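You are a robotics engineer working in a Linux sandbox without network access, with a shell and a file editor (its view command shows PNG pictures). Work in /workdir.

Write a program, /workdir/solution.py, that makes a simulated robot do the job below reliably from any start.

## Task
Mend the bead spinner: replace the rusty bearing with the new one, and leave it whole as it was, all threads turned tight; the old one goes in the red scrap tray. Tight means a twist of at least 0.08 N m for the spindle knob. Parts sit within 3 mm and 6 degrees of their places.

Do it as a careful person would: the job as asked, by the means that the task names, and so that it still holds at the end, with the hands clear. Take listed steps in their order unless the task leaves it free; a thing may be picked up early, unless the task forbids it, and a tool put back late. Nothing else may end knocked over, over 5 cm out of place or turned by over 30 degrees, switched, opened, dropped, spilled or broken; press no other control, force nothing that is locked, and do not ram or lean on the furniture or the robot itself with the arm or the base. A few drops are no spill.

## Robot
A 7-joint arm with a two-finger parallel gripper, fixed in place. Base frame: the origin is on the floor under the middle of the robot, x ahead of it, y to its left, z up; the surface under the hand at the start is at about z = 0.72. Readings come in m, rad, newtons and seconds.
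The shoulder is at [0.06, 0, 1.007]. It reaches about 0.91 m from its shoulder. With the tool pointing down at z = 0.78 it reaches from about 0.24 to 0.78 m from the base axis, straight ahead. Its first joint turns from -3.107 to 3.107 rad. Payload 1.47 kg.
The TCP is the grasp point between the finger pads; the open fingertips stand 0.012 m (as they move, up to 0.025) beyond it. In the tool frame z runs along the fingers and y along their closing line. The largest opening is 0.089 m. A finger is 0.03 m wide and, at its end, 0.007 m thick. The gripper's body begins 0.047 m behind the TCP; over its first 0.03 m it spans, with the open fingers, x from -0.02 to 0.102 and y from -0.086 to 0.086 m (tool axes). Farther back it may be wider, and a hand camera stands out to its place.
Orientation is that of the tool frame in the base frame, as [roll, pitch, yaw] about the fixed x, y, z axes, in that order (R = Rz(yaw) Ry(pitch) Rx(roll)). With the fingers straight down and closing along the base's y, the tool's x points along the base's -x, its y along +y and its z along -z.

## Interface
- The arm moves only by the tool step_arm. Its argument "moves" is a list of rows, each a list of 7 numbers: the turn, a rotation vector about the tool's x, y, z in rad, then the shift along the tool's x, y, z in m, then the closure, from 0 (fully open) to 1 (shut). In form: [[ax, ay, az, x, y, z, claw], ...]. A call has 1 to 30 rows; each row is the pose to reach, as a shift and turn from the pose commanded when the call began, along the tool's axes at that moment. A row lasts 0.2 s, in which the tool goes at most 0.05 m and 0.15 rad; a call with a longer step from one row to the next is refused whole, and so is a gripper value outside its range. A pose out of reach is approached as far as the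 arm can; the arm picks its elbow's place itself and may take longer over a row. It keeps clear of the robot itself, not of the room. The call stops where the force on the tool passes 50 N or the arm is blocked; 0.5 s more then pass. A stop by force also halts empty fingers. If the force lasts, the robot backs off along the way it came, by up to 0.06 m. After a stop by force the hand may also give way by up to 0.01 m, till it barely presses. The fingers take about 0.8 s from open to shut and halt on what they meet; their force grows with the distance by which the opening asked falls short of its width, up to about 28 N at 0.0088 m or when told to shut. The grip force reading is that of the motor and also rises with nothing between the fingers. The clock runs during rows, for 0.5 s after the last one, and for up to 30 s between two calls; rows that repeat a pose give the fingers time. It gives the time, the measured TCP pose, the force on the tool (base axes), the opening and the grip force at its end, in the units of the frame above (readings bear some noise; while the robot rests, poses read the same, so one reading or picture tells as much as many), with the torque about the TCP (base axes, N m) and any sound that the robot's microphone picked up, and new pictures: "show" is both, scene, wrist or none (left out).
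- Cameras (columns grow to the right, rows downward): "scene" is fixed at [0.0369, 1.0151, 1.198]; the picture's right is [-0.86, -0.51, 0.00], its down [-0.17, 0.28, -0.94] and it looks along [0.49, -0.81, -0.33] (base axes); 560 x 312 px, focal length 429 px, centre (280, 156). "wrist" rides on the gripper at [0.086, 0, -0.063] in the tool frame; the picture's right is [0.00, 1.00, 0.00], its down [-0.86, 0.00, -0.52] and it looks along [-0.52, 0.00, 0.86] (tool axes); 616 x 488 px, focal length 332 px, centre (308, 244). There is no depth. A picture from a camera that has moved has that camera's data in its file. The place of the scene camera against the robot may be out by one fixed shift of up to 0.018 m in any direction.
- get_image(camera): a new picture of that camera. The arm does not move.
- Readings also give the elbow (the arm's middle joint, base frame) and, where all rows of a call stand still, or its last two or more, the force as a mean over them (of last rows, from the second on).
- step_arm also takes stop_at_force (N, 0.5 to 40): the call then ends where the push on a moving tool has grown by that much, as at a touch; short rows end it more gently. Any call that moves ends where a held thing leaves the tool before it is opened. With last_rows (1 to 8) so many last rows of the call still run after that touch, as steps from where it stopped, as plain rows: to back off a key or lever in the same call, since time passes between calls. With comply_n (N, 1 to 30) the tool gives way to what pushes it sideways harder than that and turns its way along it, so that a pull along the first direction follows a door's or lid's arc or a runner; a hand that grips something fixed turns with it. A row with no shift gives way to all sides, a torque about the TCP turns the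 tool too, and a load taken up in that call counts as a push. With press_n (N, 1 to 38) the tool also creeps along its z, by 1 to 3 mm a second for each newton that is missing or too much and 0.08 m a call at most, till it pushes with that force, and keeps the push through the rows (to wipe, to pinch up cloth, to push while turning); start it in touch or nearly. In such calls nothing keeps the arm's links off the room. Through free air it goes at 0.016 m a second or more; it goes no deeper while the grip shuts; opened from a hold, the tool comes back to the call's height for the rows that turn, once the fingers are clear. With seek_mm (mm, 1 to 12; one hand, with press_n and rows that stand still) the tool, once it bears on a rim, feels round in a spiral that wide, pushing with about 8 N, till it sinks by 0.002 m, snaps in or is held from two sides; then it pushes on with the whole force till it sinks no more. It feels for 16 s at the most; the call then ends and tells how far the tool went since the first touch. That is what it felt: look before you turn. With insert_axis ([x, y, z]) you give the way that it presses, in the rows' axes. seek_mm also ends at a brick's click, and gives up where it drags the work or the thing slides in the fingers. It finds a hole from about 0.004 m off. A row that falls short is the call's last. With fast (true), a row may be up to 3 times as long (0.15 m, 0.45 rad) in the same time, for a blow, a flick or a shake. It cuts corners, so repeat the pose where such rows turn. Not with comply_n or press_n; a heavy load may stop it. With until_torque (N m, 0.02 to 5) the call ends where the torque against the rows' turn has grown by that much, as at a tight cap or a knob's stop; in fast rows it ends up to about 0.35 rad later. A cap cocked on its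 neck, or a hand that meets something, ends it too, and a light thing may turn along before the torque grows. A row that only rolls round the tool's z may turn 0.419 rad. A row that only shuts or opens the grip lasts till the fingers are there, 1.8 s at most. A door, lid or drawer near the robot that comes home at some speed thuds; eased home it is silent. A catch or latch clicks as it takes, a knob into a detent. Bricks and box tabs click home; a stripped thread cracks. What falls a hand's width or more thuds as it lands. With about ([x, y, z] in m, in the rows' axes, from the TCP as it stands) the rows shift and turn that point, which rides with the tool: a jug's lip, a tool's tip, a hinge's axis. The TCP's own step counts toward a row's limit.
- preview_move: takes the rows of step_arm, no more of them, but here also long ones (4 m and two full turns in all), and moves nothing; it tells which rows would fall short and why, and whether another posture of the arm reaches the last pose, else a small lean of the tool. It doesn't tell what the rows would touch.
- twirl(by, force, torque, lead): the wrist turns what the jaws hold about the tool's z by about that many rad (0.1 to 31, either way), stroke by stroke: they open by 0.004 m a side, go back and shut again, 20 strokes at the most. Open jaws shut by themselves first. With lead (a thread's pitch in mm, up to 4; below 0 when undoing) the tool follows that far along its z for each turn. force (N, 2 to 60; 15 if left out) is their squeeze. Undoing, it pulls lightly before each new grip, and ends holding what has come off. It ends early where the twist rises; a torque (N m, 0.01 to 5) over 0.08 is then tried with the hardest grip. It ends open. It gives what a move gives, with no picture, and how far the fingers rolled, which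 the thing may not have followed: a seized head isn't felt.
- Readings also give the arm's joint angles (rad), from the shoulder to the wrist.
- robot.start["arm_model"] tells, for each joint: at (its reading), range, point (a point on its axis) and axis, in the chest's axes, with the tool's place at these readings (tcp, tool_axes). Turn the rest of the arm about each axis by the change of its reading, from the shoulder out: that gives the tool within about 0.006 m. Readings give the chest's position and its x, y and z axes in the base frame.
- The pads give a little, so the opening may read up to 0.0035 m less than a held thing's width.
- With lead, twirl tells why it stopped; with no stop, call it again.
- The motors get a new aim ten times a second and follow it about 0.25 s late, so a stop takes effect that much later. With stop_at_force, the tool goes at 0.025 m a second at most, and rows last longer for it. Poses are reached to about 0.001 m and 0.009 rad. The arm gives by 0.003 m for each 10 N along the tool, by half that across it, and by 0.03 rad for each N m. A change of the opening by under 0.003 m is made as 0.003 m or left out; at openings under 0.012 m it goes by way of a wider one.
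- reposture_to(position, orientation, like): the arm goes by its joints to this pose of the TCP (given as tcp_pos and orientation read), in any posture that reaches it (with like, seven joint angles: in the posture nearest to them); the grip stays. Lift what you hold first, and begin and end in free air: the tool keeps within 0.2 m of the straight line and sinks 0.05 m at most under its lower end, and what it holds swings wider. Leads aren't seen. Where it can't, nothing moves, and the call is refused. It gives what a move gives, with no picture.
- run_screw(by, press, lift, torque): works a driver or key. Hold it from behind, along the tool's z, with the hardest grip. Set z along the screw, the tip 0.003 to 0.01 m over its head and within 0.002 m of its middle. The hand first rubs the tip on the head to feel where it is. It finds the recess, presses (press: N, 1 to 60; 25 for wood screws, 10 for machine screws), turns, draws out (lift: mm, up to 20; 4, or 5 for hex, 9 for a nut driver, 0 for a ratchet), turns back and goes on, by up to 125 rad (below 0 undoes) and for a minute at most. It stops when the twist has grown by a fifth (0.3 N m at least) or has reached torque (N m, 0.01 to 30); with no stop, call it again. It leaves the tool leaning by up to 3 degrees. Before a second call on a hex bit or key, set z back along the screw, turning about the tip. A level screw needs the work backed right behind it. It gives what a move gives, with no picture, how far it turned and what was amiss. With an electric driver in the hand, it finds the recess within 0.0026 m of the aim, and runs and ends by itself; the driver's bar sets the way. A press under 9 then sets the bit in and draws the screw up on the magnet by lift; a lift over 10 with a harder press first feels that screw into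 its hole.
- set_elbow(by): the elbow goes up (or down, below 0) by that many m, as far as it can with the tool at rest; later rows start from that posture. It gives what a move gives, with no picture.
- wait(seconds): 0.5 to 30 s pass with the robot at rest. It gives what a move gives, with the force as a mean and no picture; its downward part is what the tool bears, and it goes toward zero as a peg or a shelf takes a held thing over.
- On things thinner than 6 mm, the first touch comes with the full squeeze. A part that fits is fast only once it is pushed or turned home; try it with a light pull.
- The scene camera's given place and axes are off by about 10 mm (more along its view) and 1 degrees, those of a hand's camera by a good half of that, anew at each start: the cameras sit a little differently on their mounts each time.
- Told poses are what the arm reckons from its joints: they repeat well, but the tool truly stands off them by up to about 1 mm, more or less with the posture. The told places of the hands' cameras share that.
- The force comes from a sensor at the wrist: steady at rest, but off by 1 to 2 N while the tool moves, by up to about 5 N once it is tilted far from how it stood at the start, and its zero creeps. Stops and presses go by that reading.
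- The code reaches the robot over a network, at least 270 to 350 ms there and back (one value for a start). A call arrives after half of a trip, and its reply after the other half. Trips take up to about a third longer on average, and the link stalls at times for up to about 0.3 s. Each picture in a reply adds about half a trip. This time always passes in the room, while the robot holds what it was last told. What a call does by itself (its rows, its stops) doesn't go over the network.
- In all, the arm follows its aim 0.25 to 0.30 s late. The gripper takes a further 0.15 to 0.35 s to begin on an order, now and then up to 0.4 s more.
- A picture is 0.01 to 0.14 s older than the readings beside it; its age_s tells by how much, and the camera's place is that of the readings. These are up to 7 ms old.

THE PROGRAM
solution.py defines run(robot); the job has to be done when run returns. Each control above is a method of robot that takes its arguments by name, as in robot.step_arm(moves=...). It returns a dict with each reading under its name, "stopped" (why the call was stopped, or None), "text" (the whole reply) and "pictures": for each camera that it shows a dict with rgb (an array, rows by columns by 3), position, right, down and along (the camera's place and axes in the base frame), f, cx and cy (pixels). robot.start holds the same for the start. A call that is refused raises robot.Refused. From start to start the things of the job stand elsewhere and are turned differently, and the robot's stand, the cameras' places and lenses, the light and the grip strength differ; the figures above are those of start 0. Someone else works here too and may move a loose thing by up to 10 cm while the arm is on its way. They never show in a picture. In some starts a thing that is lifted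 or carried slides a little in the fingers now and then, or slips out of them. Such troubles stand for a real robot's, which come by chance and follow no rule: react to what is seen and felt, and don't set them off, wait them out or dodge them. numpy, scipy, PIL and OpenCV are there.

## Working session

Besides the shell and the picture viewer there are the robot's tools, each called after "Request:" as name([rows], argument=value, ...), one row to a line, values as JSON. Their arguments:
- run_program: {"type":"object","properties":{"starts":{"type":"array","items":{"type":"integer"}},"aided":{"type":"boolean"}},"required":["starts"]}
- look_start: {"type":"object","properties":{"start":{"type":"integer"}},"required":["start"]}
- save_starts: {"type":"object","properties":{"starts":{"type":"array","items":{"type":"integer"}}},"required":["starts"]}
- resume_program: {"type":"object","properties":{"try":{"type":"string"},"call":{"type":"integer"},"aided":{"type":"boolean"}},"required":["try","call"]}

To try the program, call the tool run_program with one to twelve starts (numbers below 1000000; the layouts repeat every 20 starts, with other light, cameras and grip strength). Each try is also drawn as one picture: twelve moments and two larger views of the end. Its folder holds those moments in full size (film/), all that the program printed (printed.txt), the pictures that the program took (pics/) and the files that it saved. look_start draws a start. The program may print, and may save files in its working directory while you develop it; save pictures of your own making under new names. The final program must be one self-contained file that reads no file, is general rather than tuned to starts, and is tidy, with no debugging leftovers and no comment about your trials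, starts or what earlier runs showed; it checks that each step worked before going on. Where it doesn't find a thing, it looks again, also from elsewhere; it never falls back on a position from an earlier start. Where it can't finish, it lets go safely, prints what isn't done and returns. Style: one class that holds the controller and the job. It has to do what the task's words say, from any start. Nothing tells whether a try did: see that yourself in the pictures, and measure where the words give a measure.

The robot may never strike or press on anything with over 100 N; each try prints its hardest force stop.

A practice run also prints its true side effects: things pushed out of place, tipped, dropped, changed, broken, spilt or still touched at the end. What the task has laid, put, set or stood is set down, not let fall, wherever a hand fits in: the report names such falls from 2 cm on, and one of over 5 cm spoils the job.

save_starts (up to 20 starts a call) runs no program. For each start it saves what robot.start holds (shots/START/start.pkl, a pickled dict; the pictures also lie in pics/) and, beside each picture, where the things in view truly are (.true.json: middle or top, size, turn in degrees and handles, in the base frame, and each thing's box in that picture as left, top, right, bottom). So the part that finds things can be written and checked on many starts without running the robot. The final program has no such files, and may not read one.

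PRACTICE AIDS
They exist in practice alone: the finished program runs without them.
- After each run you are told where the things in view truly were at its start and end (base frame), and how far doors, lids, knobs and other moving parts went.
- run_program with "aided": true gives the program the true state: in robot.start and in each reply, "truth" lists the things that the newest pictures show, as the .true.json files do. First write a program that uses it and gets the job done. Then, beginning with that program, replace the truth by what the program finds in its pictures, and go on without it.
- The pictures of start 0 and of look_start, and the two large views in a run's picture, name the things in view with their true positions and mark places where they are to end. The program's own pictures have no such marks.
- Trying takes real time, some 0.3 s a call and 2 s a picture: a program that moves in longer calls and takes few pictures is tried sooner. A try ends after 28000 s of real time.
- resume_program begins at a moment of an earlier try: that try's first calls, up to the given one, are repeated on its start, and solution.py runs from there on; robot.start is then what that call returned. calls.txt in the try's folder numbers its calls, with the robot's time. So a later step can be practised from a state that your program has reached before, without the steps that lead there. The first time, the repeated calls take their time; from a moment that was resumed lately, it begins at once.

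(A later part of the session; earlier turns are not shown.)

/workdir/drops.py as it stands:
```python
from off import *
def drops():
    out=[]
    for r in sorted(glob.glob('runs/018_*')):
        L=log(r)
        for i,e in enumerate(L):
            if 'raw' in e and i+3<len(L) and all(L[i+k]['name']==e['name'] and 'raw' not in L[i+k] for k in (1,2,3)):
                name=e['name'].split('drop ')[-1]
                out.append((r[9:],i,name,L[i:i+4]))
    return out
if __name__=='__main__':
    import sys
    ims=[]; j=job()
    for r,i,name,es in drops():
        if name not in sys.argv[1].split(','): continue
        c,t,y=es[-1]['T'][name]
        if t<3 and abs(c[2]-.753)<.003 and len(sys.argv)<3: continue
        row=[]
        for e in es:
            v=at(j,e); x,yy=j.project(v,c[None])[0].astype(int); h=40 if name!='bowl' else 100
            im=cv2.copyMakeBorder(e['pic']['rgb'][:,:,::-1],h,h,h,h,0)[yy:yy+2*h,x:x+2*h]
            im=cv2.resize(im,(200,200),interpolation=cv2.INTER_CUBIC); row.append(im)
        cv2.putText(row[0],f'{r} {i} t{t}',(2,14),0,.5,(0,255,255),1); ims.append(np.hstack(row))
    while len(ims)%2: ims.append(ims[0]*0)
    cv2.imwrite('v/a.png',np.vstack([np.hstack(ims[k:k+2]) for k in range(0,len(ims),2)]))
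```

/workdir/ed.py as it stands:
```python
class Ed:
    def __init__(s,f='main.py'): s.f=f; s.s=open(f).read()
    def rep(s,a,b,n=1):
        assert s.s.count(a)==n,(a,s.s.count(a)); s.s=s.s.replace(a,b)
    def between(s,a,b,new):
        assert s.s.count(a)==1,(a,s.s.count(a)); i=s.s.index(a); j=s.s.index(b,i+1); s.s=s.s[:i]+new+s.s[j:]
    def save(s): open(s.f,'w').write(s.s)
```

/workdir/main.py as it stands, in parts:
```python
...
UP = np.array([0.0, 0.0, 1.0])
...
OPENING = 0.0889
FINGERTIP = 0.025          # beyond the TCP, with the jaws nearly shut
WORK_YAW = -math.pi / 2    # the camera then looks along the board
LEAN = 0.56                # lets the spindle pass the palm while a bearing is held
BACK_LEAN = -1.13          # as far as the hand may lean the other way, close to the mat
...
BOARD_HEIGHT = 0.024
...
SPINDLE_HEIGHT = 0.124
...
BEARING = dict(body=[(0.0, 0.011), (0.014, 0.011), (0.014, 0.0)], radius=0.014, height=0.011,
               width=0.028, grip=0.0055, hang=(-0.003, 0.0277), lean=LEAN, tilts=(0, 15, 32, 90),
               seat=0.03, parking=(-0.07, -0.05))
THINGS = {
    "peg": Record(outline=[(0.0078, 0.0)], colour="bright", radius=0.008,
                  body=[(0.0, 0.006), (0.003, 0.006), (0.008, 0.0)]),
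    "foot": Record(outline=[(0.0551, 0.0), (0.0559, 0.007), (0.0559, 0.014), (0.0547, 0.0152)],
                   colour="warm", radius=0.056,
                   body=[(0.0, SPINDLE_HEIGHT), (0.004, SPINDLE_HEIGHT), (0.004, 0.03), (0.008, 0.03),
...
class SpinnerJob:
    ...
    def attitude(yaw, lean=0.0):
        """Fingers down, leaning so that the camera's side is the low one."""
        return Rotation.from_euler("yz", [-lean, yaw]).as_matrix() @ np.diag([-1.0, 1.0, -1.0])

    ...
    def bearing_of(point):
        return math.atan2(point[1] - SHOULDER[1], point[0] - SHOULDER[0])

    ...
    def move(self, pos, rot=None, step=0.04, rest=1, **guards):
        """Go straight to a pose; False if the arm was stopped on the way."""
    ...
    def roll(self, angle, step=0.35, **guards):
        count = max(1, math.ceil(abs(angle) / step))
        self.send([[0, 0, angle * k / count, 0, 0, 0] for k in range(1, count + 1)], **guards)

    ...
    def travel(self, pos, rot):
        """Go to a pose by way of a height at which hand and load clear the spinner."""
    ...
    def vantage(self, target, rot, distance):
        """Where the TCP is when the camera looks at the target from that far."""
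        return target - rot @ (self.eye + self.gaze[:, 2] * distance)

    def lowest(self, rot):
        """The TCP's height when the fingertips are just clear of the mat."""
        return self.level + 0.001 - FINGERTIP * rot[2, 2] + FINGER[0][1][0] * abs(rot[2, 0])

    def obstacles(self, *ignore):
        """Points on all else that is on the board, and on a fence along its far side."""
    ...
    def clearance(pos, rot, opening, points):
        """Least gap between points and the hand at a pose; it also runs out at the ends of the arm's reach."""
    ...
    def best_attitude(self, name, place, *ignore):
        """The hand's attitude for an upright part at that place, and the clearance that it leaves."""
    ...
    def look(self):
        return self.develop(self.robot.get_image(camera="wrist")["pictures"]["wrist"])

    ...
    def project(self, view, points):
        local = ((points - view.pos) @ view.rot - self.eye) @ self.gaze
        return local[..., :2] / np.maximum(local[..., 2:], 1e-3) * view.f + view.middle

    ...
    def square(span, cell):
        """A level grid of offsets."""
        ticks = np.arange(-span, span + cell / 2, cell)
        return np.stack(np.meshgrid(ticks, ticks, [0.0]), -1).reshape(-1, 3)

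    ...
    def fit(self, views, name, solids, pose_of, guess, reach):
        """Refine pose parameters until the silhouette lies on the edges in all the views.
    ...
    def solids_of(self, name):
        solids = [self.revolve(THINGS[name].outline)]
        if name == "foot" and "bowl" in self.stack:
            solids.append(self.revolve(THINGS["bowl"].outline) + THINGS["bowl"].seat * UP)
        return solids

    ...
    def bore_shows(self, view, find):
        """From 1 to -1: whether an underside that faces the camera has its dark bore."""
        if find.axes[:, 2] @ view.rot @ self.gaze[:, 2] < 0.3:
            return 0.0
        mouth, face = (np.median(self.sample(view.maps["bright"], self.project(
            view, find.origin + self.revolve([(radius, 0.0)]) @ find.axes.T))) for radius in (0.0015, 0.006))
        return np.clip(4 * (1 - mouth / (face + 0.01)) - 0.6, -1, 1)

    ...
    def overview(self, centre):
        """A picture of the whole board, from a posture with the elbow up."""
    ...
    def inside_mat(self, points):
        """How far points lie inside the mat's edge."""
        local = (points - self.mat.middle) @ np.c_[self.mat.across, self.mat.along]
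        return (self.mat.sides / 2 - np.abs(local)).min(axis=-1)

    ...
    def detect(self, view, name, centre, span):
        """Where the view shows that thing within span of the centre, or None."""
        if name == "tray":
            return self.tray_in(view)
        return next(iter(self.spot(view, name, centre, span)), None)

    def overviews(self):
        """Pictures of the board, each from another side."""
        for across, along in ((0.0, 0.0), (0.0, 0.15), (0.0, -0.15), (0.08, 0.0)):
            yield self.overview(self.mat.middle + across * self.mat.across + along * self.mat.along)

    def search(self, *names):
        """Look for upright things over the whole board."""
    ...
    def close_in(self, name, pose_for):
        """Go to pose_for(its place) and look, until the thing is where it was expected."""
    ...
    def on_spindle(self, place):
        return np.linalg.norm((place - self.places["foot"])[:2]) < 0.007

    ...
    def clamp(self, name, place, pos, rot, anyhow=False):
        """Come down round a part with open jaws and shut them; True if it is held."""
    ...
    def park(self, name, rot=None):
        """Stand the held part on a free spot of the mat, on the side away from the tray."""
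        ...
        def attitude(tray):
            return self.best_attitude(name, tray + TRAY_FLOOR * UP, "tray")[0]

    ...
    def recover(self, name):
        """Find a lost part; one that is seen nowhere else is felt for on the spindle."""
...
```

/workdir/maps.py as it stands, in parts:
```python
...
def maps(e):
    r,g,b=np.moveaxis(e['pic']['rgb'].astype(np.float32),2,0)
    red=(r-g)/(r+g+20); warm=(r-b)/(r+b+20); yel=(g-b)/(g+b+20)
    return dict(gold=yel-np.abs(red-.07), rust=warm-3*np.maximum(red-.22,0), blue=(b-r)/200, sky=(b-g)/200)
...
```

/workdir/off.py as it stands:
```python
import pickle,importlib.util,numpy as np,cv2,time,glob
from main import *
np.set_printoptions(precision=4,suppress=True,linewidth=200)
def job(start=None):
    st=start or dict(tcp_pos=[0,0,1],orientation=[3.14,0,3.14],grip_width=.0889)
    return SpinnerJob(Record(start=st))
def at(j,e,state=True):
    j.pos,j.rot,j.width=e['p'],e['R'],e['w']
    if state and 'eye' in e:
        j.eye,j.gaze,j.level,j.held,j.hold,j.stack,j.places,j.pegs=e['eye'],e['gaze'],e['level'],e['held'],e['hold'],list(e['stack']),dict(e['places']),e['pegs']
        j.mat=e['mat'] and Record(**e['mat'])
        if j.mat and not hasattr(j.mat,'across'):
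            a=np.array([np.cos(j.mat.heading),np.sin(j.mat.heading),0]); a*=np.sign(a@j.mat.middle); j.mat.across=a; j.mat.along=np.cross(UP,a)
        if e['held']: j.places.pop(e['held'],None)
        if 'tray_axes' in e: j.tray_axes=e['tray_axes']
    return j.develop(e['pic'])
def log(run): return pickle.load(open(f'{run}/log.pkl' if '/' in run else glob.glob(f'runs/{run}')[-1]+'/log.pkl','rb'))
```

View /workdir/v/a.png

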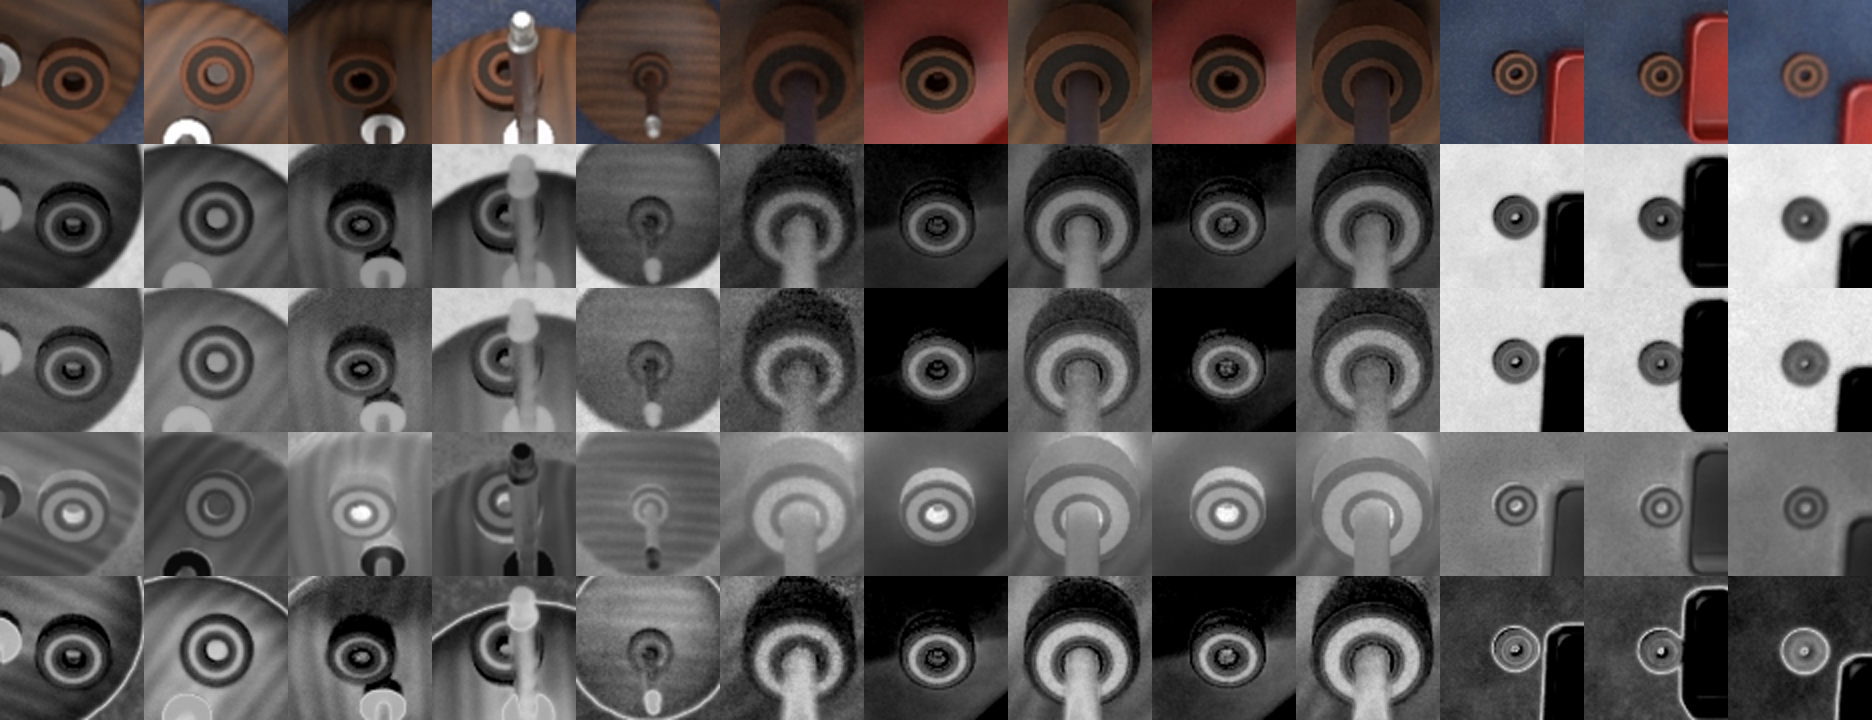

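```bash
cd /workdir && python3 - <<'E'
from ed import Ed
e=Ed()
e.rep('import itertools\n','')
e.rep('from scipy.optimize import least_squares','from scipy.optimize import differential_evolution, least_squares')
e.rep('''(0.015, 0.009, FINGERTIP)), ((-0.018, 0.0, -0.047), (0.018, 0.026, -0.01))]''','''(0.015, 0.0075, FINGERTIP)), ((-0.018, 0.0, -0.047), (0.018, 0.026, -0.01))]''')
e.rep('''BEARING = dict(body=[(0.0, 0.011), (0.014, 0.011), (0.014, 0.0)], radius=0.014, height=0.011,
               width=0.028, grip=0.0055, hang=(-0.003, 0.0277), lean=LEAN, tilts=(0, 15, 32, 90),
               seat=0.03, parking=(-0.07, -0.05))''','''BEARING = dict(outline=[(0.0112, 0.011)],
               body=[(0.0, 0.011), (0.014, 0.011), (0.014, 0.0)], radius=0.014, height=0.011,
               width=0.028, grip=0.0055, hang=(-0.003, 0.0277), lean=LEAN, tilts=(0, 15, 32),
               seat=0.03, parking=(-0.07, -0.05))''')
e.rep('''Record(outline=[(0.014, 0.0), (0.014, 0.011)], colour="rust", **BEARING)''','''Record(colour="dull", **BEARING)''')
e.rep('''Record(outline=[(0.0112, 0.011)], colour="blue", **BEARING)''','''Record(colour="blue", **BEARING)''')
e.rep('''(0.011, 0.005), (0.034, 0.006), (0.041, 0.016),
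                         (0.042, 0.031),''','''(0.011, 0.0045), (0.038, 0.005), (0.041, 0.009),
                         (0.041, 0.031),''')
e.rep('tilts=(0, 12, 25, 180)','tilts=(0, 12, 25)')
e.rep('''maps["rust"] = maps["warm"] - 3 * np.maximum(maps["red"] - 0.22, 0.0)''','''maps["dull"] = -0.5 * maps["warm"] - 0.4 * np.log(red + 10)''')
e.between('    def hints(self','    def bore_shows(self','''    def hints(self, view, name, grid):
        """The votes and places, out of a grid, where the colours suggest that thing and no other is known."""
        radius, hints = THINGS[name].radius, []
        pegs = [] if name in ("peg", "new bearing") else [("peg", peg) for peg in self.pegs]
        taken = [(place, THINGS[other].radius) for other, place in [*self.places.items(), *pegs]
                 if other != name and THINGS[other].radius < 0.02]
        pixels = self.project(view, grid)
        grid = grid[(pixels > 0).all(axis=1) & (pixels < view.size).all(axis=1)]
        votes = self.votes(view, name, grid, np.eye(3)) if len(grid) else np.zeros(1)
        while votes.max() > 0.15 and len(hints) < 5:
            best = grid[votes.argmax()]
            if all(np.linalg.norm((best - place)[:2]) > size for place, size in taken):
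                hints.append((votes.max(), best))
            votes[np.linalg.norm(grid - best, axis=1) < 1.5 * radius] = 0.0
        return hints

    def spot(self, view, name, centre, span):
        """Places on the mat, within span of the centre, where that thing is seen upright, the best first."""
        grid, finds = centre + self.square(span, THINGS[name].radius / 8), []
        for _, hint in self.hints(view, name, grid[self.inside_mat(grid) > 0]):
            size = view.f * THINGS[name].radius / np.linalg.norm(hint - view.pos - view.rot @ self.eye)
            find = self.fit([view], name, self.solids_of(name), lambda xy: (np.r_[xy, centre[2]], np.eye(3)),
                            hint[:2], max(3.0, 0.15 * size))
            if find.score > 0.6 and abs(find.swell) < 0.7 + 0.05 * size:
                finds.append(find)
        return [find.origin for find in sorted(finds, key=lambda find: -find.score)]

    def posture(self, views, name, near):
        """Fit a part that may rest in any way near a place to several views; None if it isn't there."""
        part, solids = THINGS[name], self.solids_of(name)
        ticks = np.linspace(-part.radius, part.radius, 9)
        middles = near + part.height / 2 * UP + np.stack(np.meshgrid(ticks, ticks, 1.5 * ticks), -1).reshape(-1, 3)
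        finds = []
        for tilt in np.radians(part.tilts):
            def pose_of(values):
                axes = Rotation.from_euler("yz", [tilt, values[3] / part.radius]).as_matrix()
                return values[:3] - axes[:, 2] * part.height / 2, axes

            guesses = []
            for heading in np.linspace(0, 2 * math.pi * part.radius, 1 + round(9 * math.sin(tilt)), False):
                offset, axes = pose_of(np.r_[np.zeros(3), heading])
                votes = sum(self.votes(view, name, middles + offset, axes) for view in views)
                guesses.append((votes.max(), *middles[votes.argmax()], heading))
            for guess in sorted(guesses)[-4:]:
                find = self.fit(views, name, solids, pose_of, guess[1:], 3 + 300 * part.radius)
                sunk = self.ground(find.origin) - (find.origin + solids[0] @ find.axes.T)[:, 2].min()
                find.tilt = tilt
                find.merit = find.score - 0.1 * abs(find.swell) - 40 * max(sunk, 0.0) - 0.04 * (tilt > 0)
                if name == "knob":
                    find.merit += 0.1 * sum(self.bore_shows(view, find) for view in views)
                if find.score > 0.4 and abs(find.swell) < 1.0 + 30 * part.radius and sunk < 0.006:
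                    finds.append(find)
        return max(finds, key=lambda find: find.merit, default=None)

''')
e.rep('''    def calibrate(self, view):''','''    def ground(self, points):
        """The height of the board or of the table under points."""
        return self.level - BOARD_HEIGHT * (self.inside_mat(points) < -0.01)

    def calibrate(self, view):''')
e.between('    def overviews(self','    def close_in(self','''    def search(self, *names):
        """Look for upright things over the whole board, from several sides if need be."""
        missing = list(names)
        for across, along in ((0.0, 0.0), (0.0, 0.15), (0.0, -0.15), (0.08, 0.0)):
            view = self.overview(self.mat.middle + across * self.mat.across + along * self.mat.along)
            for name in list(missing):
                place = self.detect(view, name, self.mat.middle, 0.33)
                if place is not None:
                    self.places[name] = place
                    missing.remove(name)
            if not missing:
                return
        raise RuntimeError("could not find the " + " or the ".join(missing))

''')
e.between('    def trace(self','    def seat(self','''    def peer(self, target, yaw, lean):
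        """A picture of a place from fairly close, with the hand above the spindle's height."""
        rot = self.attitude(min(yaw, self.bearing_of(target) - 0.3), lean)
        pos = self.vantage(target, rot, 0.28)
        self.move(np.r_[pos[:2], max(pos[2], self.level + SPINDLE_HEIGHT + 0.05)], rot, rest=2)
        return self.look()

    def resting_places(self, name):
        """A grid over the board, the spinner and the table round them, as far as the hand can work."""
        grid = self.mat.middle + self.square(0.5, THINGS[name].radius / 6)
        grid = grid[((grid - self.mat.middle) @ self.mat.across < self.mat.sides[0] / 2 + 0.03)
                    & (np.abs(np.linalg.norm(grid[:, :2], axis=1) - 0.5) < 0.25)]
        grid[:, 2] = self.ground(grid)
        off_axis = np.linalg.norm((grid - self.places["foot"])[:, :2], axis=1)
        grid[off_axis < THINGS["foot"].radius, 2] += FOOT_HEIGHT
        if "bowl" in self.stack:
            grid[off_axis < THINGS["bowl"].radius, 2] = self.seat("bowl")[2] + 0.005
        grid[off_axis < 0.006, 2] = self.seat(name)[2]
        return grid

    def trace(self, name):
        """Scan the board for a part in any posture, then look at the likeliest spots from four sides."""
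        self.search("foot")
        grid, hints, tried = self.resting_places(name), [], []
        for along in (0.24, 0.08, -0.08, -0.24):
            view = self.peer(self.mat.middle + along * self.mat.along, -0.6, -0.45)
            hints += self.hints(view, name, grid)
        for _, hint in sorted(hints, key=lambda hint: -hint[0]):
            if len(tried) < 4 and all(np.linalg.norm(hint - other) > THINGS[name].radius for other in tried):
                tried.append(hint)
                find = self.posture([self.peer(hint, *side) for side in SIDES], name, hint)
                if find:
                    return find
        return None

''')
e.rep('PEG_HEIGHT = 0.004\n','PEG_HEIGHT = 0.004\nFOOT_HEIGHT = 0.016\n')
e.rep('(0.008, 0.016), (0.056, 0.016), (0.056, 0.0)]','(0.008, FOOT_HEIGHT), (0.056, FOOT_HEIGHT), (0.056, 0.0)]')
e.rep('''SLIDE = 0.015 ''','''SIDES = ((0.3, 0.0), (-1.0, -0.45), (-1.7, 0.0), (-1.7, -1.0))    # yaw and lean for views all round
SLIDE = 0.015 ''')
e.between('    def recover(self','    # ------------------------------------------------------------------ job','''    def recover(self, name):
        """Find a lost part; one that is seen nowhere is felt for on the spindle."""
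        find = self.trace(name)
        self.unseen = 0 if find else self.unseen + 1
        if self.unseen > 2:
            raise RuntimeError("the %s is nowhere to be found" % name)
        if find is None or self.on_spindle(find.origin):
            self.stack.append(name)
            return
        place = np.r_[find.origin[:2], self.level]
        if find.tilt or abs(find.origin[2] - self.level) > 0.008 or self.best_attitude(name, place)[1] < 0.004:
            self.retrieve(name, find)
        else:
            self.places[name] = place

    def plan_grip(self, name, middle, axis):
        """How to take a part as it lies, and the attitude in which it then is nearest to upright."""
        part, points, step = THINGS[name], self.obstacles(name), self.ground(middle) - self.level
        if step < 0:
            board = middle * [1, 1, 0] + self.level * UP + self.square(0.12, 0.005)
            points = np.r_[points, board[self.ground(board) == self.level]]
        points = points[np.linalg.norm(points - middle, axis=1) < 0.22]

        def plan(values):
            yaw, lean, aside, depth, margin = values
            rot = self.attitude(yaw, lean)
            pos = middle - rot @ [aside, 0.0, FINGERTIP - depth]
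            sunk = max(self.lowest(rot) + step - pos[2], 0.0)
            askew = min(abs(axis @ rot[:, 1]), 1.0)
            opening = part.width * math.sqrt(1 - askew ** 2) + part.height * askew + 2 * margin
            gap = min(self.clearance(pos, rot, opening, points), margin - 0.001, 0.004)
            tilt = math.atan2(axis @ np.cross(rot[:, 1], -UP), axis[2])
            ending = np.clip(lean - tilt, BACK_LEAN, LEAN)
            cost = (sunk - gap + 0.015 * np.clip(askew - 0.06, 0.0, 0.25)
                    + 0.002 * max(abs(lean - tilt - ending), 0.25) + 0.0004 * abs(lean) + 0.0001 * abs(yaw - WORK_YAW)
                    + 0.03 * abs(aside) + 0.2 * max(abs(aside) - 0.007, 0.0) - 0.05 * depth - 0.2 * min(depth, 0.006))
            return Record(cost=cost, gap=gap, pos=pos + sunk * UP, rot=rot, opening=opening,
                          ending=self.attitude(WORK_YAW, ending))

        most = self.bearing_of(middle) - 0.2
        bounds = [(most - math.pi, most), (-0.85, 0.5), (-0.011, 0.011), (0.0, 0.011), (0.002, 0.006)]
        return plan(differential_evolution(lambda values: plan(values).cost, bounds, strategy="rand1bin",
                                           maxiter=80, tol=0, polish=False).x)

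    def retrieve(self, name, find):
        """Take a part as it lies and set it down in the open, turned as far upright as the hand can lean."""
        part = THINGS[name]
        middle = find.origin + part.grip * find.axes[:, 2]
        plan = self.plan_grip(name, middle, find.axes[:, 2])
        if plan.gap < -0.003:
            raise RuntimeError("the %s lies where the hand cannot get at it" % name)
        self.claw = 1.0 - plan.opening / OPENING
        self.travel(np.r_[plan.pos[:2], self.level + SPINDLE_HEIGHT + 0.05], plan.rot)
        if self.clamp(name, middle, plan.pos, plan.rot, anyhow=True):
            self.hold -= plan.ending.T @ UP * max(part.grip, part.width / 2 * (find.tilt > 1))
            self.move(self.pos + 0.012 * UP, step=0.003)
            self.park(name, plan.ending)
            del self.places[name]

''')
e.rep('''        self.undone = 0.0
''','''        self.undone = 0.0
        self.unseen = 0
''')
e.save()
E
cat > t_post.py <<'E'
from drops import *
import sys
from multiprocessing import Pool
HALF = {'knob': .0085, 'sleeve': .015, 'bowl': .021, 'old bearing': .0055, 'new bearing': .0055}
D=drops()
for r,k in (('019_start22',241),('019_start24',13),('019_start26',14),('019_start20',428),('019_start23',23),('019_start25',39)):
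    L=log(r); D.append((r[4:],k,L[k]['name'].split('recover ')[-1],[L[k-1]]+L[k:k+4]))
def one(k):
    r,i,n,es=D[k]; j=job(); views=[at(j,e) for e in es]; c,t,y=es[-1]['T'][n]
    j.places.pop(n,None); j.undone=40
    for m,p in list(j.places.items()):
        if m in HALF and m in es[-1]['T']: j.places[m]=es[-1]['T'][m][0]-HALF[m]*UP
    if n!='new bearing' and 'new bearing' not in j.places: j.pegs=j.pegs[:2]+[j.places['foot']+[-.13,.14,.004]]
    t0=time.time()
    H=j.hints(views[2],n,j.resting_places(n))
    d=[np.linalg.norm((h-c)[:2]) for _,h in H]; vs=' '.join('%.2f'%v for v,_ in H[:4])
    if not H or min(d)>THINGS[n].radius*1.3: return f'{r} {i} {n} t{t} NOHINT {vs} {np.round(d,3)} {((c-j.places["foot"])*1000).round()}'
    k=int(np.argmin(d))
    f=j.posture(views[1:],n,H[k][1])
    if not f: return f'{r} {i} {n} t{t} NOFIT'
    a=f.axes[:,2]; cc=f.origin+a*HALF[n]; t1=time.time()
    s=f'{r} {i} {n[:5]} h{k} [{vs}] t{t}>{np.degrees(f.tilt):.0f} err {np.linalg.norm(cc-c)*1000:.0f} s{f.score:.2f} w{f.swell:.1f} cpu {t1-t0:.0f}'
    if len(sys.argv)>2 and (f.tilt or f.origin[2]>j.level+.008 or j.best_attitude(n,np.r_[f.origin[:2],j.level])[1]<.004):
        m=f.origin+a*THINGS[n].grip; p=j.plan_grip(n,m,a); h=p.rot.T@(m-p.pos); end=p.ending@p.rot.T@a
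        s+=f' | gap {p.gap*1000:.1f} yaw {np.arctan2(p.rot[1,1],p.rot[0,1])-np.pi/2:.1f} lean {-np.arcsin(p.rot[2,0]):.2f} aside {h[0]*1e3:.0f} depth {25-h[2]*1e3:.0f} open {p.opening*1e3:.0f} left {np.degrees(np.arccos(np.clip(end[2],-1,1))):.0f} cpu {time.time()-t1:.0f}'
    return s
if __name__=='__main__':
    ks=[k for k,d in enumerate(D) if d[2] in sys.argv[1].split(',')]
    with Pool(2) as p: R=p.map(one,ks)
    for t in R: print(t[5:])
E
OMP_NUM_THREADS=1 python3 t_post.py "knob,sleeve,bowl,old bearing,new bearing" plan
```

```text
13 13 knob h0 [0.52 0.47 0.46 0.41] t180>180 err 1 s0.92 w0.0 cpu 1 | gap 4.0 yaw -1.2 lean -0.85 aside -7 depth 7 open 33 left 99 cpu 9
13 18 sleev h1 [0.48 0.38 0.23 0.21] t71>60 err 1 s0.74 w-0.3 cpu 1 | gap 4.0 yaw -1.7 lean 0.01 aside 0 depth 6 open 30 left 3 cpu 9
13 23 bowl h0 [0.77 0.63 0.49 0.38] t26>25 err 1 s0.70 w-0.1 cpu 1 | gap 4.0 yaw -1.9 lean -0.30 aside -0 depth 11 open 34 left 3 cpu 7
13 31 new b h0 [0.89 0.55 0.55 0.54] t0>0 err 1 s1.00 w1.2 cpu 1
13 38 new b h0 [0.88 0.55 0.55 0.54] t33>32 err 1 s1.00 w0.1 cpu 1 | gap 4.0 yaw -1.5 lean 0.00 aside -0 depth 11 open 39 left 3 cpu 5
14 15 sleev h1 [0.48 0.46 0.22 0.21] t64>60 err 1 s0.86 w-0.3 cpu 1 | gap 4.0 yaw -1.7 lean 0.01 aside -0 depth 0 open 31 left 28 cpu 9
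14 20 bowl h0 [0.97 0.91 0.46 0.34] t180>12 err 5 s0.69 w0.0 cpu 1 | gap 4.0 yaw -1.3 lean -0.12 aside -0 depth 11 open 36 left 3 cpu 7
14 25 old bearing t90 NOHINT 0.56 0.49 0.46 0.45 [0.23  0.249 0.173 0.226 0.229] [164. 110. -10.]
14 31 new b h0 [0.98 0.56 0.54 0.54] t10>15 err 0 s1.00 w0.3 cpu 1 | gap 4.0 yaw -1.3 lean 0.00 aside 0 depth 7 open 39 left 3 cpu 4
15 12 knob h0 [0.96 0.32 0.31 0.30] t0>0 err 2 s0.81 w0.0 cpu 1
15 17 knob h0 [0.61 0.33 0.31 0.31] t180>180 err 1 s0.88 w0.2 cpu 1 | gap 4.0 yaw -1.6 lean 0.26 aside 0 depth 7 open 32 left 100 cpu 8
15 22 sleev h0 [0.58 0.56] t90>90 err 1 s0.99 w-0.1 cpu 1 | gap 4.0 yaw -1.1 lean 0.13 aside 0 depth 6 open 43 left 85 cpu 8
15 27 bowl h0 [0.89 0.69 0.49 0.40] t12>0 err 3 s0.70 w-0.2 cpu 1
15 32 old b h0 [0.56 0.55 0.51 0.50] t0>15 err 1 s0.84 w0.4 cpu 1 | gap 4.0 yaw -1.3 lean 0.00 aside 6 depth 4 open 40 left 3 cpu 7
15 42 new b h0 [0.84 0.55 0.52 0.51] t0>0 err 1 s1.00 w0.3 cpu 1
15 48 new b h0 [0.93 0.57 0.53 0.53] t0>0 err 0 s1.00 w0.4 cpu 1
15 54 new b h0 [0.93 0.56 0.53 0.51] t0>0 err 0 s1.00 w0.5 cpu 1
16 12 knob h0 [0.81 0.37 0.37 0.36] t0>90 err 5 s0.41 w-0.1 cpu 1 | gap -3.4 yaw -0.3 lean -0.43 aside 7 depth 7 open 34 left 50 cpu 9
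16 17 sleev h0 [0.53 0.46] t90>90 err 1 s0.95 w-0.1 cpu 1 | gap 0.4 yaw -2.1 lean -0.85 aside -7 depth 4 open 38 left 88 cpu 9
16 22 bowl h0 [0.97 0.86 0.50 0.40] t180>12 err 6 s0.65 w0.1 cpu 1 | gap 4.0 yaw -1.2 lean -0.18 aside 0 depth 11 open 35 left 3 cpu 6
16 27 old bearing t90 NOHINT 0.54 0.46 0.45 0.44 [0.199 0.161 0.19  0.289 0.203] [156.  85. -11.]
16 33 new b h0 [0.96 0.52 0.52 0.52] t180>15 err 2 s0.97 w-0.2 cpu 1 | gap 4.0 yaw -0.8 lean -0.00 aside 0 depth 4 open 40 left 3 cpu 5
17 12 knob h0 [0.77 0.38 0.35 0.35] t143>0 err 4 s0.57 w-0.3 cpu 1 | gap 3.3 yaw -1.6 lean -0.19 aside -8 depth 6 open 31 left 0 cpu 10
17 17 sleev h0 [0.58 0.54 0.23 0.16] t90>90 err 1 s0.78 w0.1 cpu 1 | gap 4.0 yaw -1.8 lean -0.76 aside -7 depth 4 open 31 left 15 cpu 9
17 22 bowl h0 [0.86 0.47 0.40 0.38] t28>25 err 2 s0.69 w1.0 cpu 1 | gap 4.0 yaw -1.4 lean -0.30 aside -0 depth 11 open 35 left 3 cpu 6
17 27 old b h0 [0.79 0.52 0.52 0.51] t180>15 err 4 s0.86 w0.0 cpu 1 | gap 4.0 yaw -1.6 lean 0.00 aside 3 depth 7 open 39 left 2 cpu 8
17 33 new b h0 [0.89 0.51 0.51 0.49] t0>0 err 1 s1.00 w0.4 cpu 1
17 40 new b h0 [0.91 0.51 0.51 0.51] t0>0 err 1 s1.00 w0.5 cpu 1
17 46 new b h0 [0.85 0.52 0.52 0.51] t0>0 err 1 s1.00 w0.3 cpu 1
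19 12 knob h0 [0.88 0.40 0.37 0.36] t90>90 err 1 s0.66 w0.1 cpu 1 | gap 4.0 yaw -1.5 lean -0.85 aside -5 depth 4 open 34 left 74 cpu 10
19 17 sleev h0 [0.49 0.29 0.23 0.23] t33>30 err 1 s0.68 w-0.6 cpu 1 | gap 3.4 yaw -1.4 lean -0.01 aside -11 depth 7 open 29 left 1 cpu 9
19 22 bowl h0 [0.59 0.53 0.41 0.34] t25>25 err 2 s0.59 w1.2 cpu 1 | gap 4.0 yaw -2.2 lean -0.85 aside -0 depth 10 open 49 left 25 cpu 6
19 27 old b h0 [0.75 0.60 0.55 0.53] t180>0 err 1 s1.00 w-0.2 cpu 1 | gap 4.0 yaw -1.1 lean 0.00 aside 0 depth 4 open 38 left 0 cpu 9
19 33 new bearing t90 NOHINT 0.64 0.57 0.57 0.52 [0.213 0.223 0.216 0.132 0.126] [-141.  152.   14.]
2 12 knob h0 [0.43 0.38 0.38 0.37] t180>180 err 2 s0.90 w0.5 cpu 1 | gap 4.0 yaw -1.1 lean -0.84 aside -7 depth 6 open 33 left 100 cpu 8
2 17 sleev h1 [0.55 0.52 0.15] t90>90 err 1 s0.85 w0.2 cpu 1 | gap 4.0 yaw -2.4 lean -0.64 aside -7 depth 1 open 31 left 62 cpu 9
2 22 bowl h0 [0.92 0.74 0.51 0.39] t23>25 err 2 s0.88 w2.1 cpu 1 | gap 4.0 yaw -0.4 lean -0.00 aside 0 depth 11 open 34 left 2 cpu 8
2 30 new b h0 [0.97 0.62 0.48 0.44] t180>0 err 1 s1.00 w0.7 cpu 1
4 12 knob h0 [0.93 0.38 0.38 0.38] t0>0 err 5 s0.77 w0.0 cpu 1 | gap 4.0 yaw -1.6 lean -0.39 aside -7 depth 6 open 33 left 0 cpu 8
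4 17 knob h0 [0.93 0.40 0.38 0.37] t0>0 err 5 s0.80 w0.2 cpu 1 | gap 4.0 yaw -2.9 lean -0.01 aside -1 depth 5 open 32 left 0 cpu 8
4 22 knob h0 [0.96 0.34 0.33 0.32] t127>127 err 1 s0.92 w-0.6 cpu 1 | gap 4.0 yaw -1.0 lean -0.03 aside -0 depth 10 open 35 left 64 cpu 8
4 27 sleev h0 [0.58 0.23 0.22 0.22] t0>0 err 1 s0.65 w-1.1 cpu 1 | gap 3.4 yaw -1.6 lean -0.08 aside -7 depth 8 open 29 left 0 cpu 8
4 32 bowl h0 [0.97 0.92 0.44 0.37] t180>12 err 5 s0.63 w0.1 cpu 1 | gap 4.0 yaw -1.3 lean -0.11 aside 0 depth 11 open 36 left 3 cpu 7
4 37 old b h0 [0.72 0.56 0.53 0.53] t0>0 err 1 s1.00 w-0.2 cpu 1 | gap 4.0 yaw -1.6 lean -0.00 aside 0 depth 4 open 38 left 0 cpu 6
4 47 new b h0 [0.86 0.61 0.53 0.52] t0>0 err 1 s1.00 w0.5 cpu 1
4 53 new b h0 [0.84 0.62 0.52 0.51] t0>0 err 1 s1.00 w0.5 cpu 1
4 59 new b h0 [0.92 0.61 0.54 0.51] t30>32 err 1 s1.00 w0.1 cpu 1 | gap 4.0 yaw -0.3 lean -0.00 aside 0 depth 11 open 39 left 3 cpu 5
5 12 knob h0 [0.96 0.37 0.36 0.33] t0>0 err 3 s0.75 w0.1 cpu 1 | gap 4.0 yaw -1.6 lean -0.41 aside -7 depth 4 open 33 left 0 cpu 9
5 19 sleev h0 [0.60 0.58] t90>90 err 0 s1.00 w-0.0 cpu 1 | gap 4.0 yaw -1.6 lean -0.76 aside -9 depth 5 open 31 left 15 cpu 8
5 24 bowl h0 [0.98 0.93 0.44 0.37] t171>12 err 3 s0.95 w0.6 cpu 1 | gap 4.0 yaw -1.5 lean 0.00 aside -0 depth 11 open 36 left 3 cpu 7
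5 29 old b h0 [0.83 0.67 0.56 0.54] t0>0 err 1 s1.00 w-0.2 cpu 1
5 35 old b h0 [0.75 0.58 0.54 0.54] t0>0 err 1 s1.00 w-0.2 cpu 1
5 41 old b h0 [0.59 0.57 0.56 0.54] t0>15 err 2 s0.91 w-0.2 cpu 1 | gap 4.0 yaw -1.1 lean -0.00 aside -0 depth 5 open 39 left 3 cpu 6
5 47 new b h0 [0.92 0.57 0.51 0.47] t34>32 err 1 s1.00 w0.0 cpu 1 | gap 4.0 yaw -1.6 lean -0.00 aside 0 depth 11 open 40 left 1 cpu 4
8 12 knob h0 [0.96 0.32 0.32 0.32] t0>0 err 3 s0.66 w-0.5 cpu 1
8 17 knob h0 [0.96 0.34 0.34 0.34] t0>0 err 3 s0.78 w0.0 cpu 1 | gap 4.0 yaw -0.0 lean -0.00 aside -0 depth 8 open 32 left 0 cpu 9
8 22 knob h0 [0.80 0.36 0.35 0.34] t180>180 err 1 s0.80 w0.3 cpu 1 | gap 4.0 yaw -1.6 lean -0.02 aside 0 depth 10 open 32 left 116 cpu 10
8 27 sleev h0 [0.55 0.23 0.22 0.22] t0>0 err 1 s0.62 w-1.0 cpu 1 | gap 4.0 yaw -1.6 lean -0.09 aside -7 depth 6 open 30 left 0 cpu 10
8 32 bowl h1 [0.86 0.85 0.47 0.42] t171>12 err 3 s0.76 w0.5 cpu 1 | gap 4.0 yaw -1.2 lean -0.25 aside -0 depth 11 open 35 left 3 cpu 8
8 37 old b h0 [0.74 0.57 0.52 0.52] t180>0 err 1 s1.00 w-0.3 cpu 1
8 44 new b h0 [0.88 0.60 0.54 0.51] t180>0 err 1 s1.00 w0.2 cpu 1
22 241 old b h0 [0.75 0.36 0.36 0.36] t0>0 err 0 s0.91 w-0.2 cpu 1 | gap 4.0 yaw -1.6 lean 0.07 aside -0 depth 5 open 38 left 0 cpu 9
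24 13 knob t0 NOFIT
26 14 knob h0 [0.44 0.33 0.33 0.33] t0>90 err 3 s0.42 w-0.8 cpu 1 | gap -3.1 yaw -2.5 lean -0.68 aside -5 depth 6 open 33 left 19 cpu 9
20 428 knob h0 [0.77 0.35 0.32 0.31] t153>0 err 4 s0.73 w-0.8 cpu 1
23 23 bowl t0 NOFIT
25 39 bowl h0 [0.97 0.96 0.54 0.39] t9>12 err 2 s0.90 w0.8 cpu 1 | gap 4.0 yaw -1.6 lean 0.00 aside 0 depth 11 open 34 left 3 cpu 6
```

```bash
cd /workdir && cp main.py solution.py && python3 - <<'E'
from ed import Ed
e=Ed()
e.rep('''        return np.tanh((inner - outer) / 0.2).mean(axis=1)
''','''        contrast = np.tanh((inner - outer) / 0.2)
        return np.minimum(contrast, np.roll(contrast, 8, axis=1)).mean(axis=1) / 2 + contrast.mean(axis=1) / 2
''')
e.between('    def ground(self','    def calibrate(self','''    def support(self, points):
        """The height of what lies under points: the table, the board, the foot or the bowl."""
        top = THINGS["bowl"].seat + BOWL_FLOOR if "bowl" in self.stack else FOOT_HEIGHT
        off_axis = np.linalg.norm((points - self.places["foot"])[..., :2], axis=-1)
        return self.level - BOARD_HEIGHT * (self.inside_mat(points) < -0.01) + top * (off_axis < 0.042)

''')
e.rep('FOOT_HEIGHT = 0.016\n','FOOT_HEIGHT = 0.016\nBOWL_FLOOR = 0.005\n')
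e.rep('(0.011, 0.0045), (0.038, 0.005)','(0.011, BOWL_FLOOR), (0.038, BOWL_FLOOR)')
e.rep('sunk = self.ground(find.origin) -','sunk = self.support(find.origin) -')
e.rep('find.score - 0.1 * abs(find.swell) - 40 * max(sunk, 0.0) - 0.04 * (tilt > 0)','find.score - 0.05 * abs(find.swell) - 40 * max(sunk, 0.0) - 0.07 * (tilt > 0)')
e.between('        grid[:, 2] = self.ground(grid)','        return grid\n','''        grid[:, 2] = np.where(self.on_spindle(grid), self.seat(name)[2], self.support(grid))
''')
e.rep('return np.linalg.norm((place - self.places["foot"])[:2]) < 0.007','return np.linalg.norm((place - self.places["foot"])[..., :2], axis=-1) < 0.007')
e.rep('self.obstacles(name), self.ground(middle) - self.level','self.obstacles(name), min(self.support(middle) - self.level, 0.0)')
e.rep('board[self.ground(board) == self.level]','board[self.support(board) >= self.level]')
e.save()
E
OMP_NUM_THREADS=1 python3 t_post.py "knob,sleeve,bowl,old bearing,new bearing" | cut -c1-78 | paste - - | column -t -s$'\t'; python3 - <<'E'
from off import *
L=log('019_start23')
for k in range(20,28): print(k,L[k]['name'],L[k]['stack'],L[k]['T']['bowl'])
E
```

```text
20 slide_on new bearing/over_tip new bearing [] (array([0.516, 0.07 , 0.765]), 0, -85.0)
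21 pick_up bowl ['new bearing'] (array([0.516, 0.07 , 0.765]), 0, -85.0)
22 recover bowl ['new bearing'] (array([0.515, 0.07 , 0.765]), 0, -76.0)
23 recover bowl ['new bearing'] (array([0.515, 0.07 , 0.765]), 0, -76.0)
24 recover bowl ['new bearing'] (array([0.515, 0.07 , 0.765]), 0, -76.0)
25 recover bowl ['new bearing'] (array([0.515, 0.07 , 0.765]), 0, -76.0)
26 recover bowl ['new bearing'] (array([0.515, 0.07 , 0.765]), 0, -76.0)
27 recover bowl ['new bearing'] (array([0.516, 0.105, 0.765]), 0, -75.0)bash: column: command not found
```

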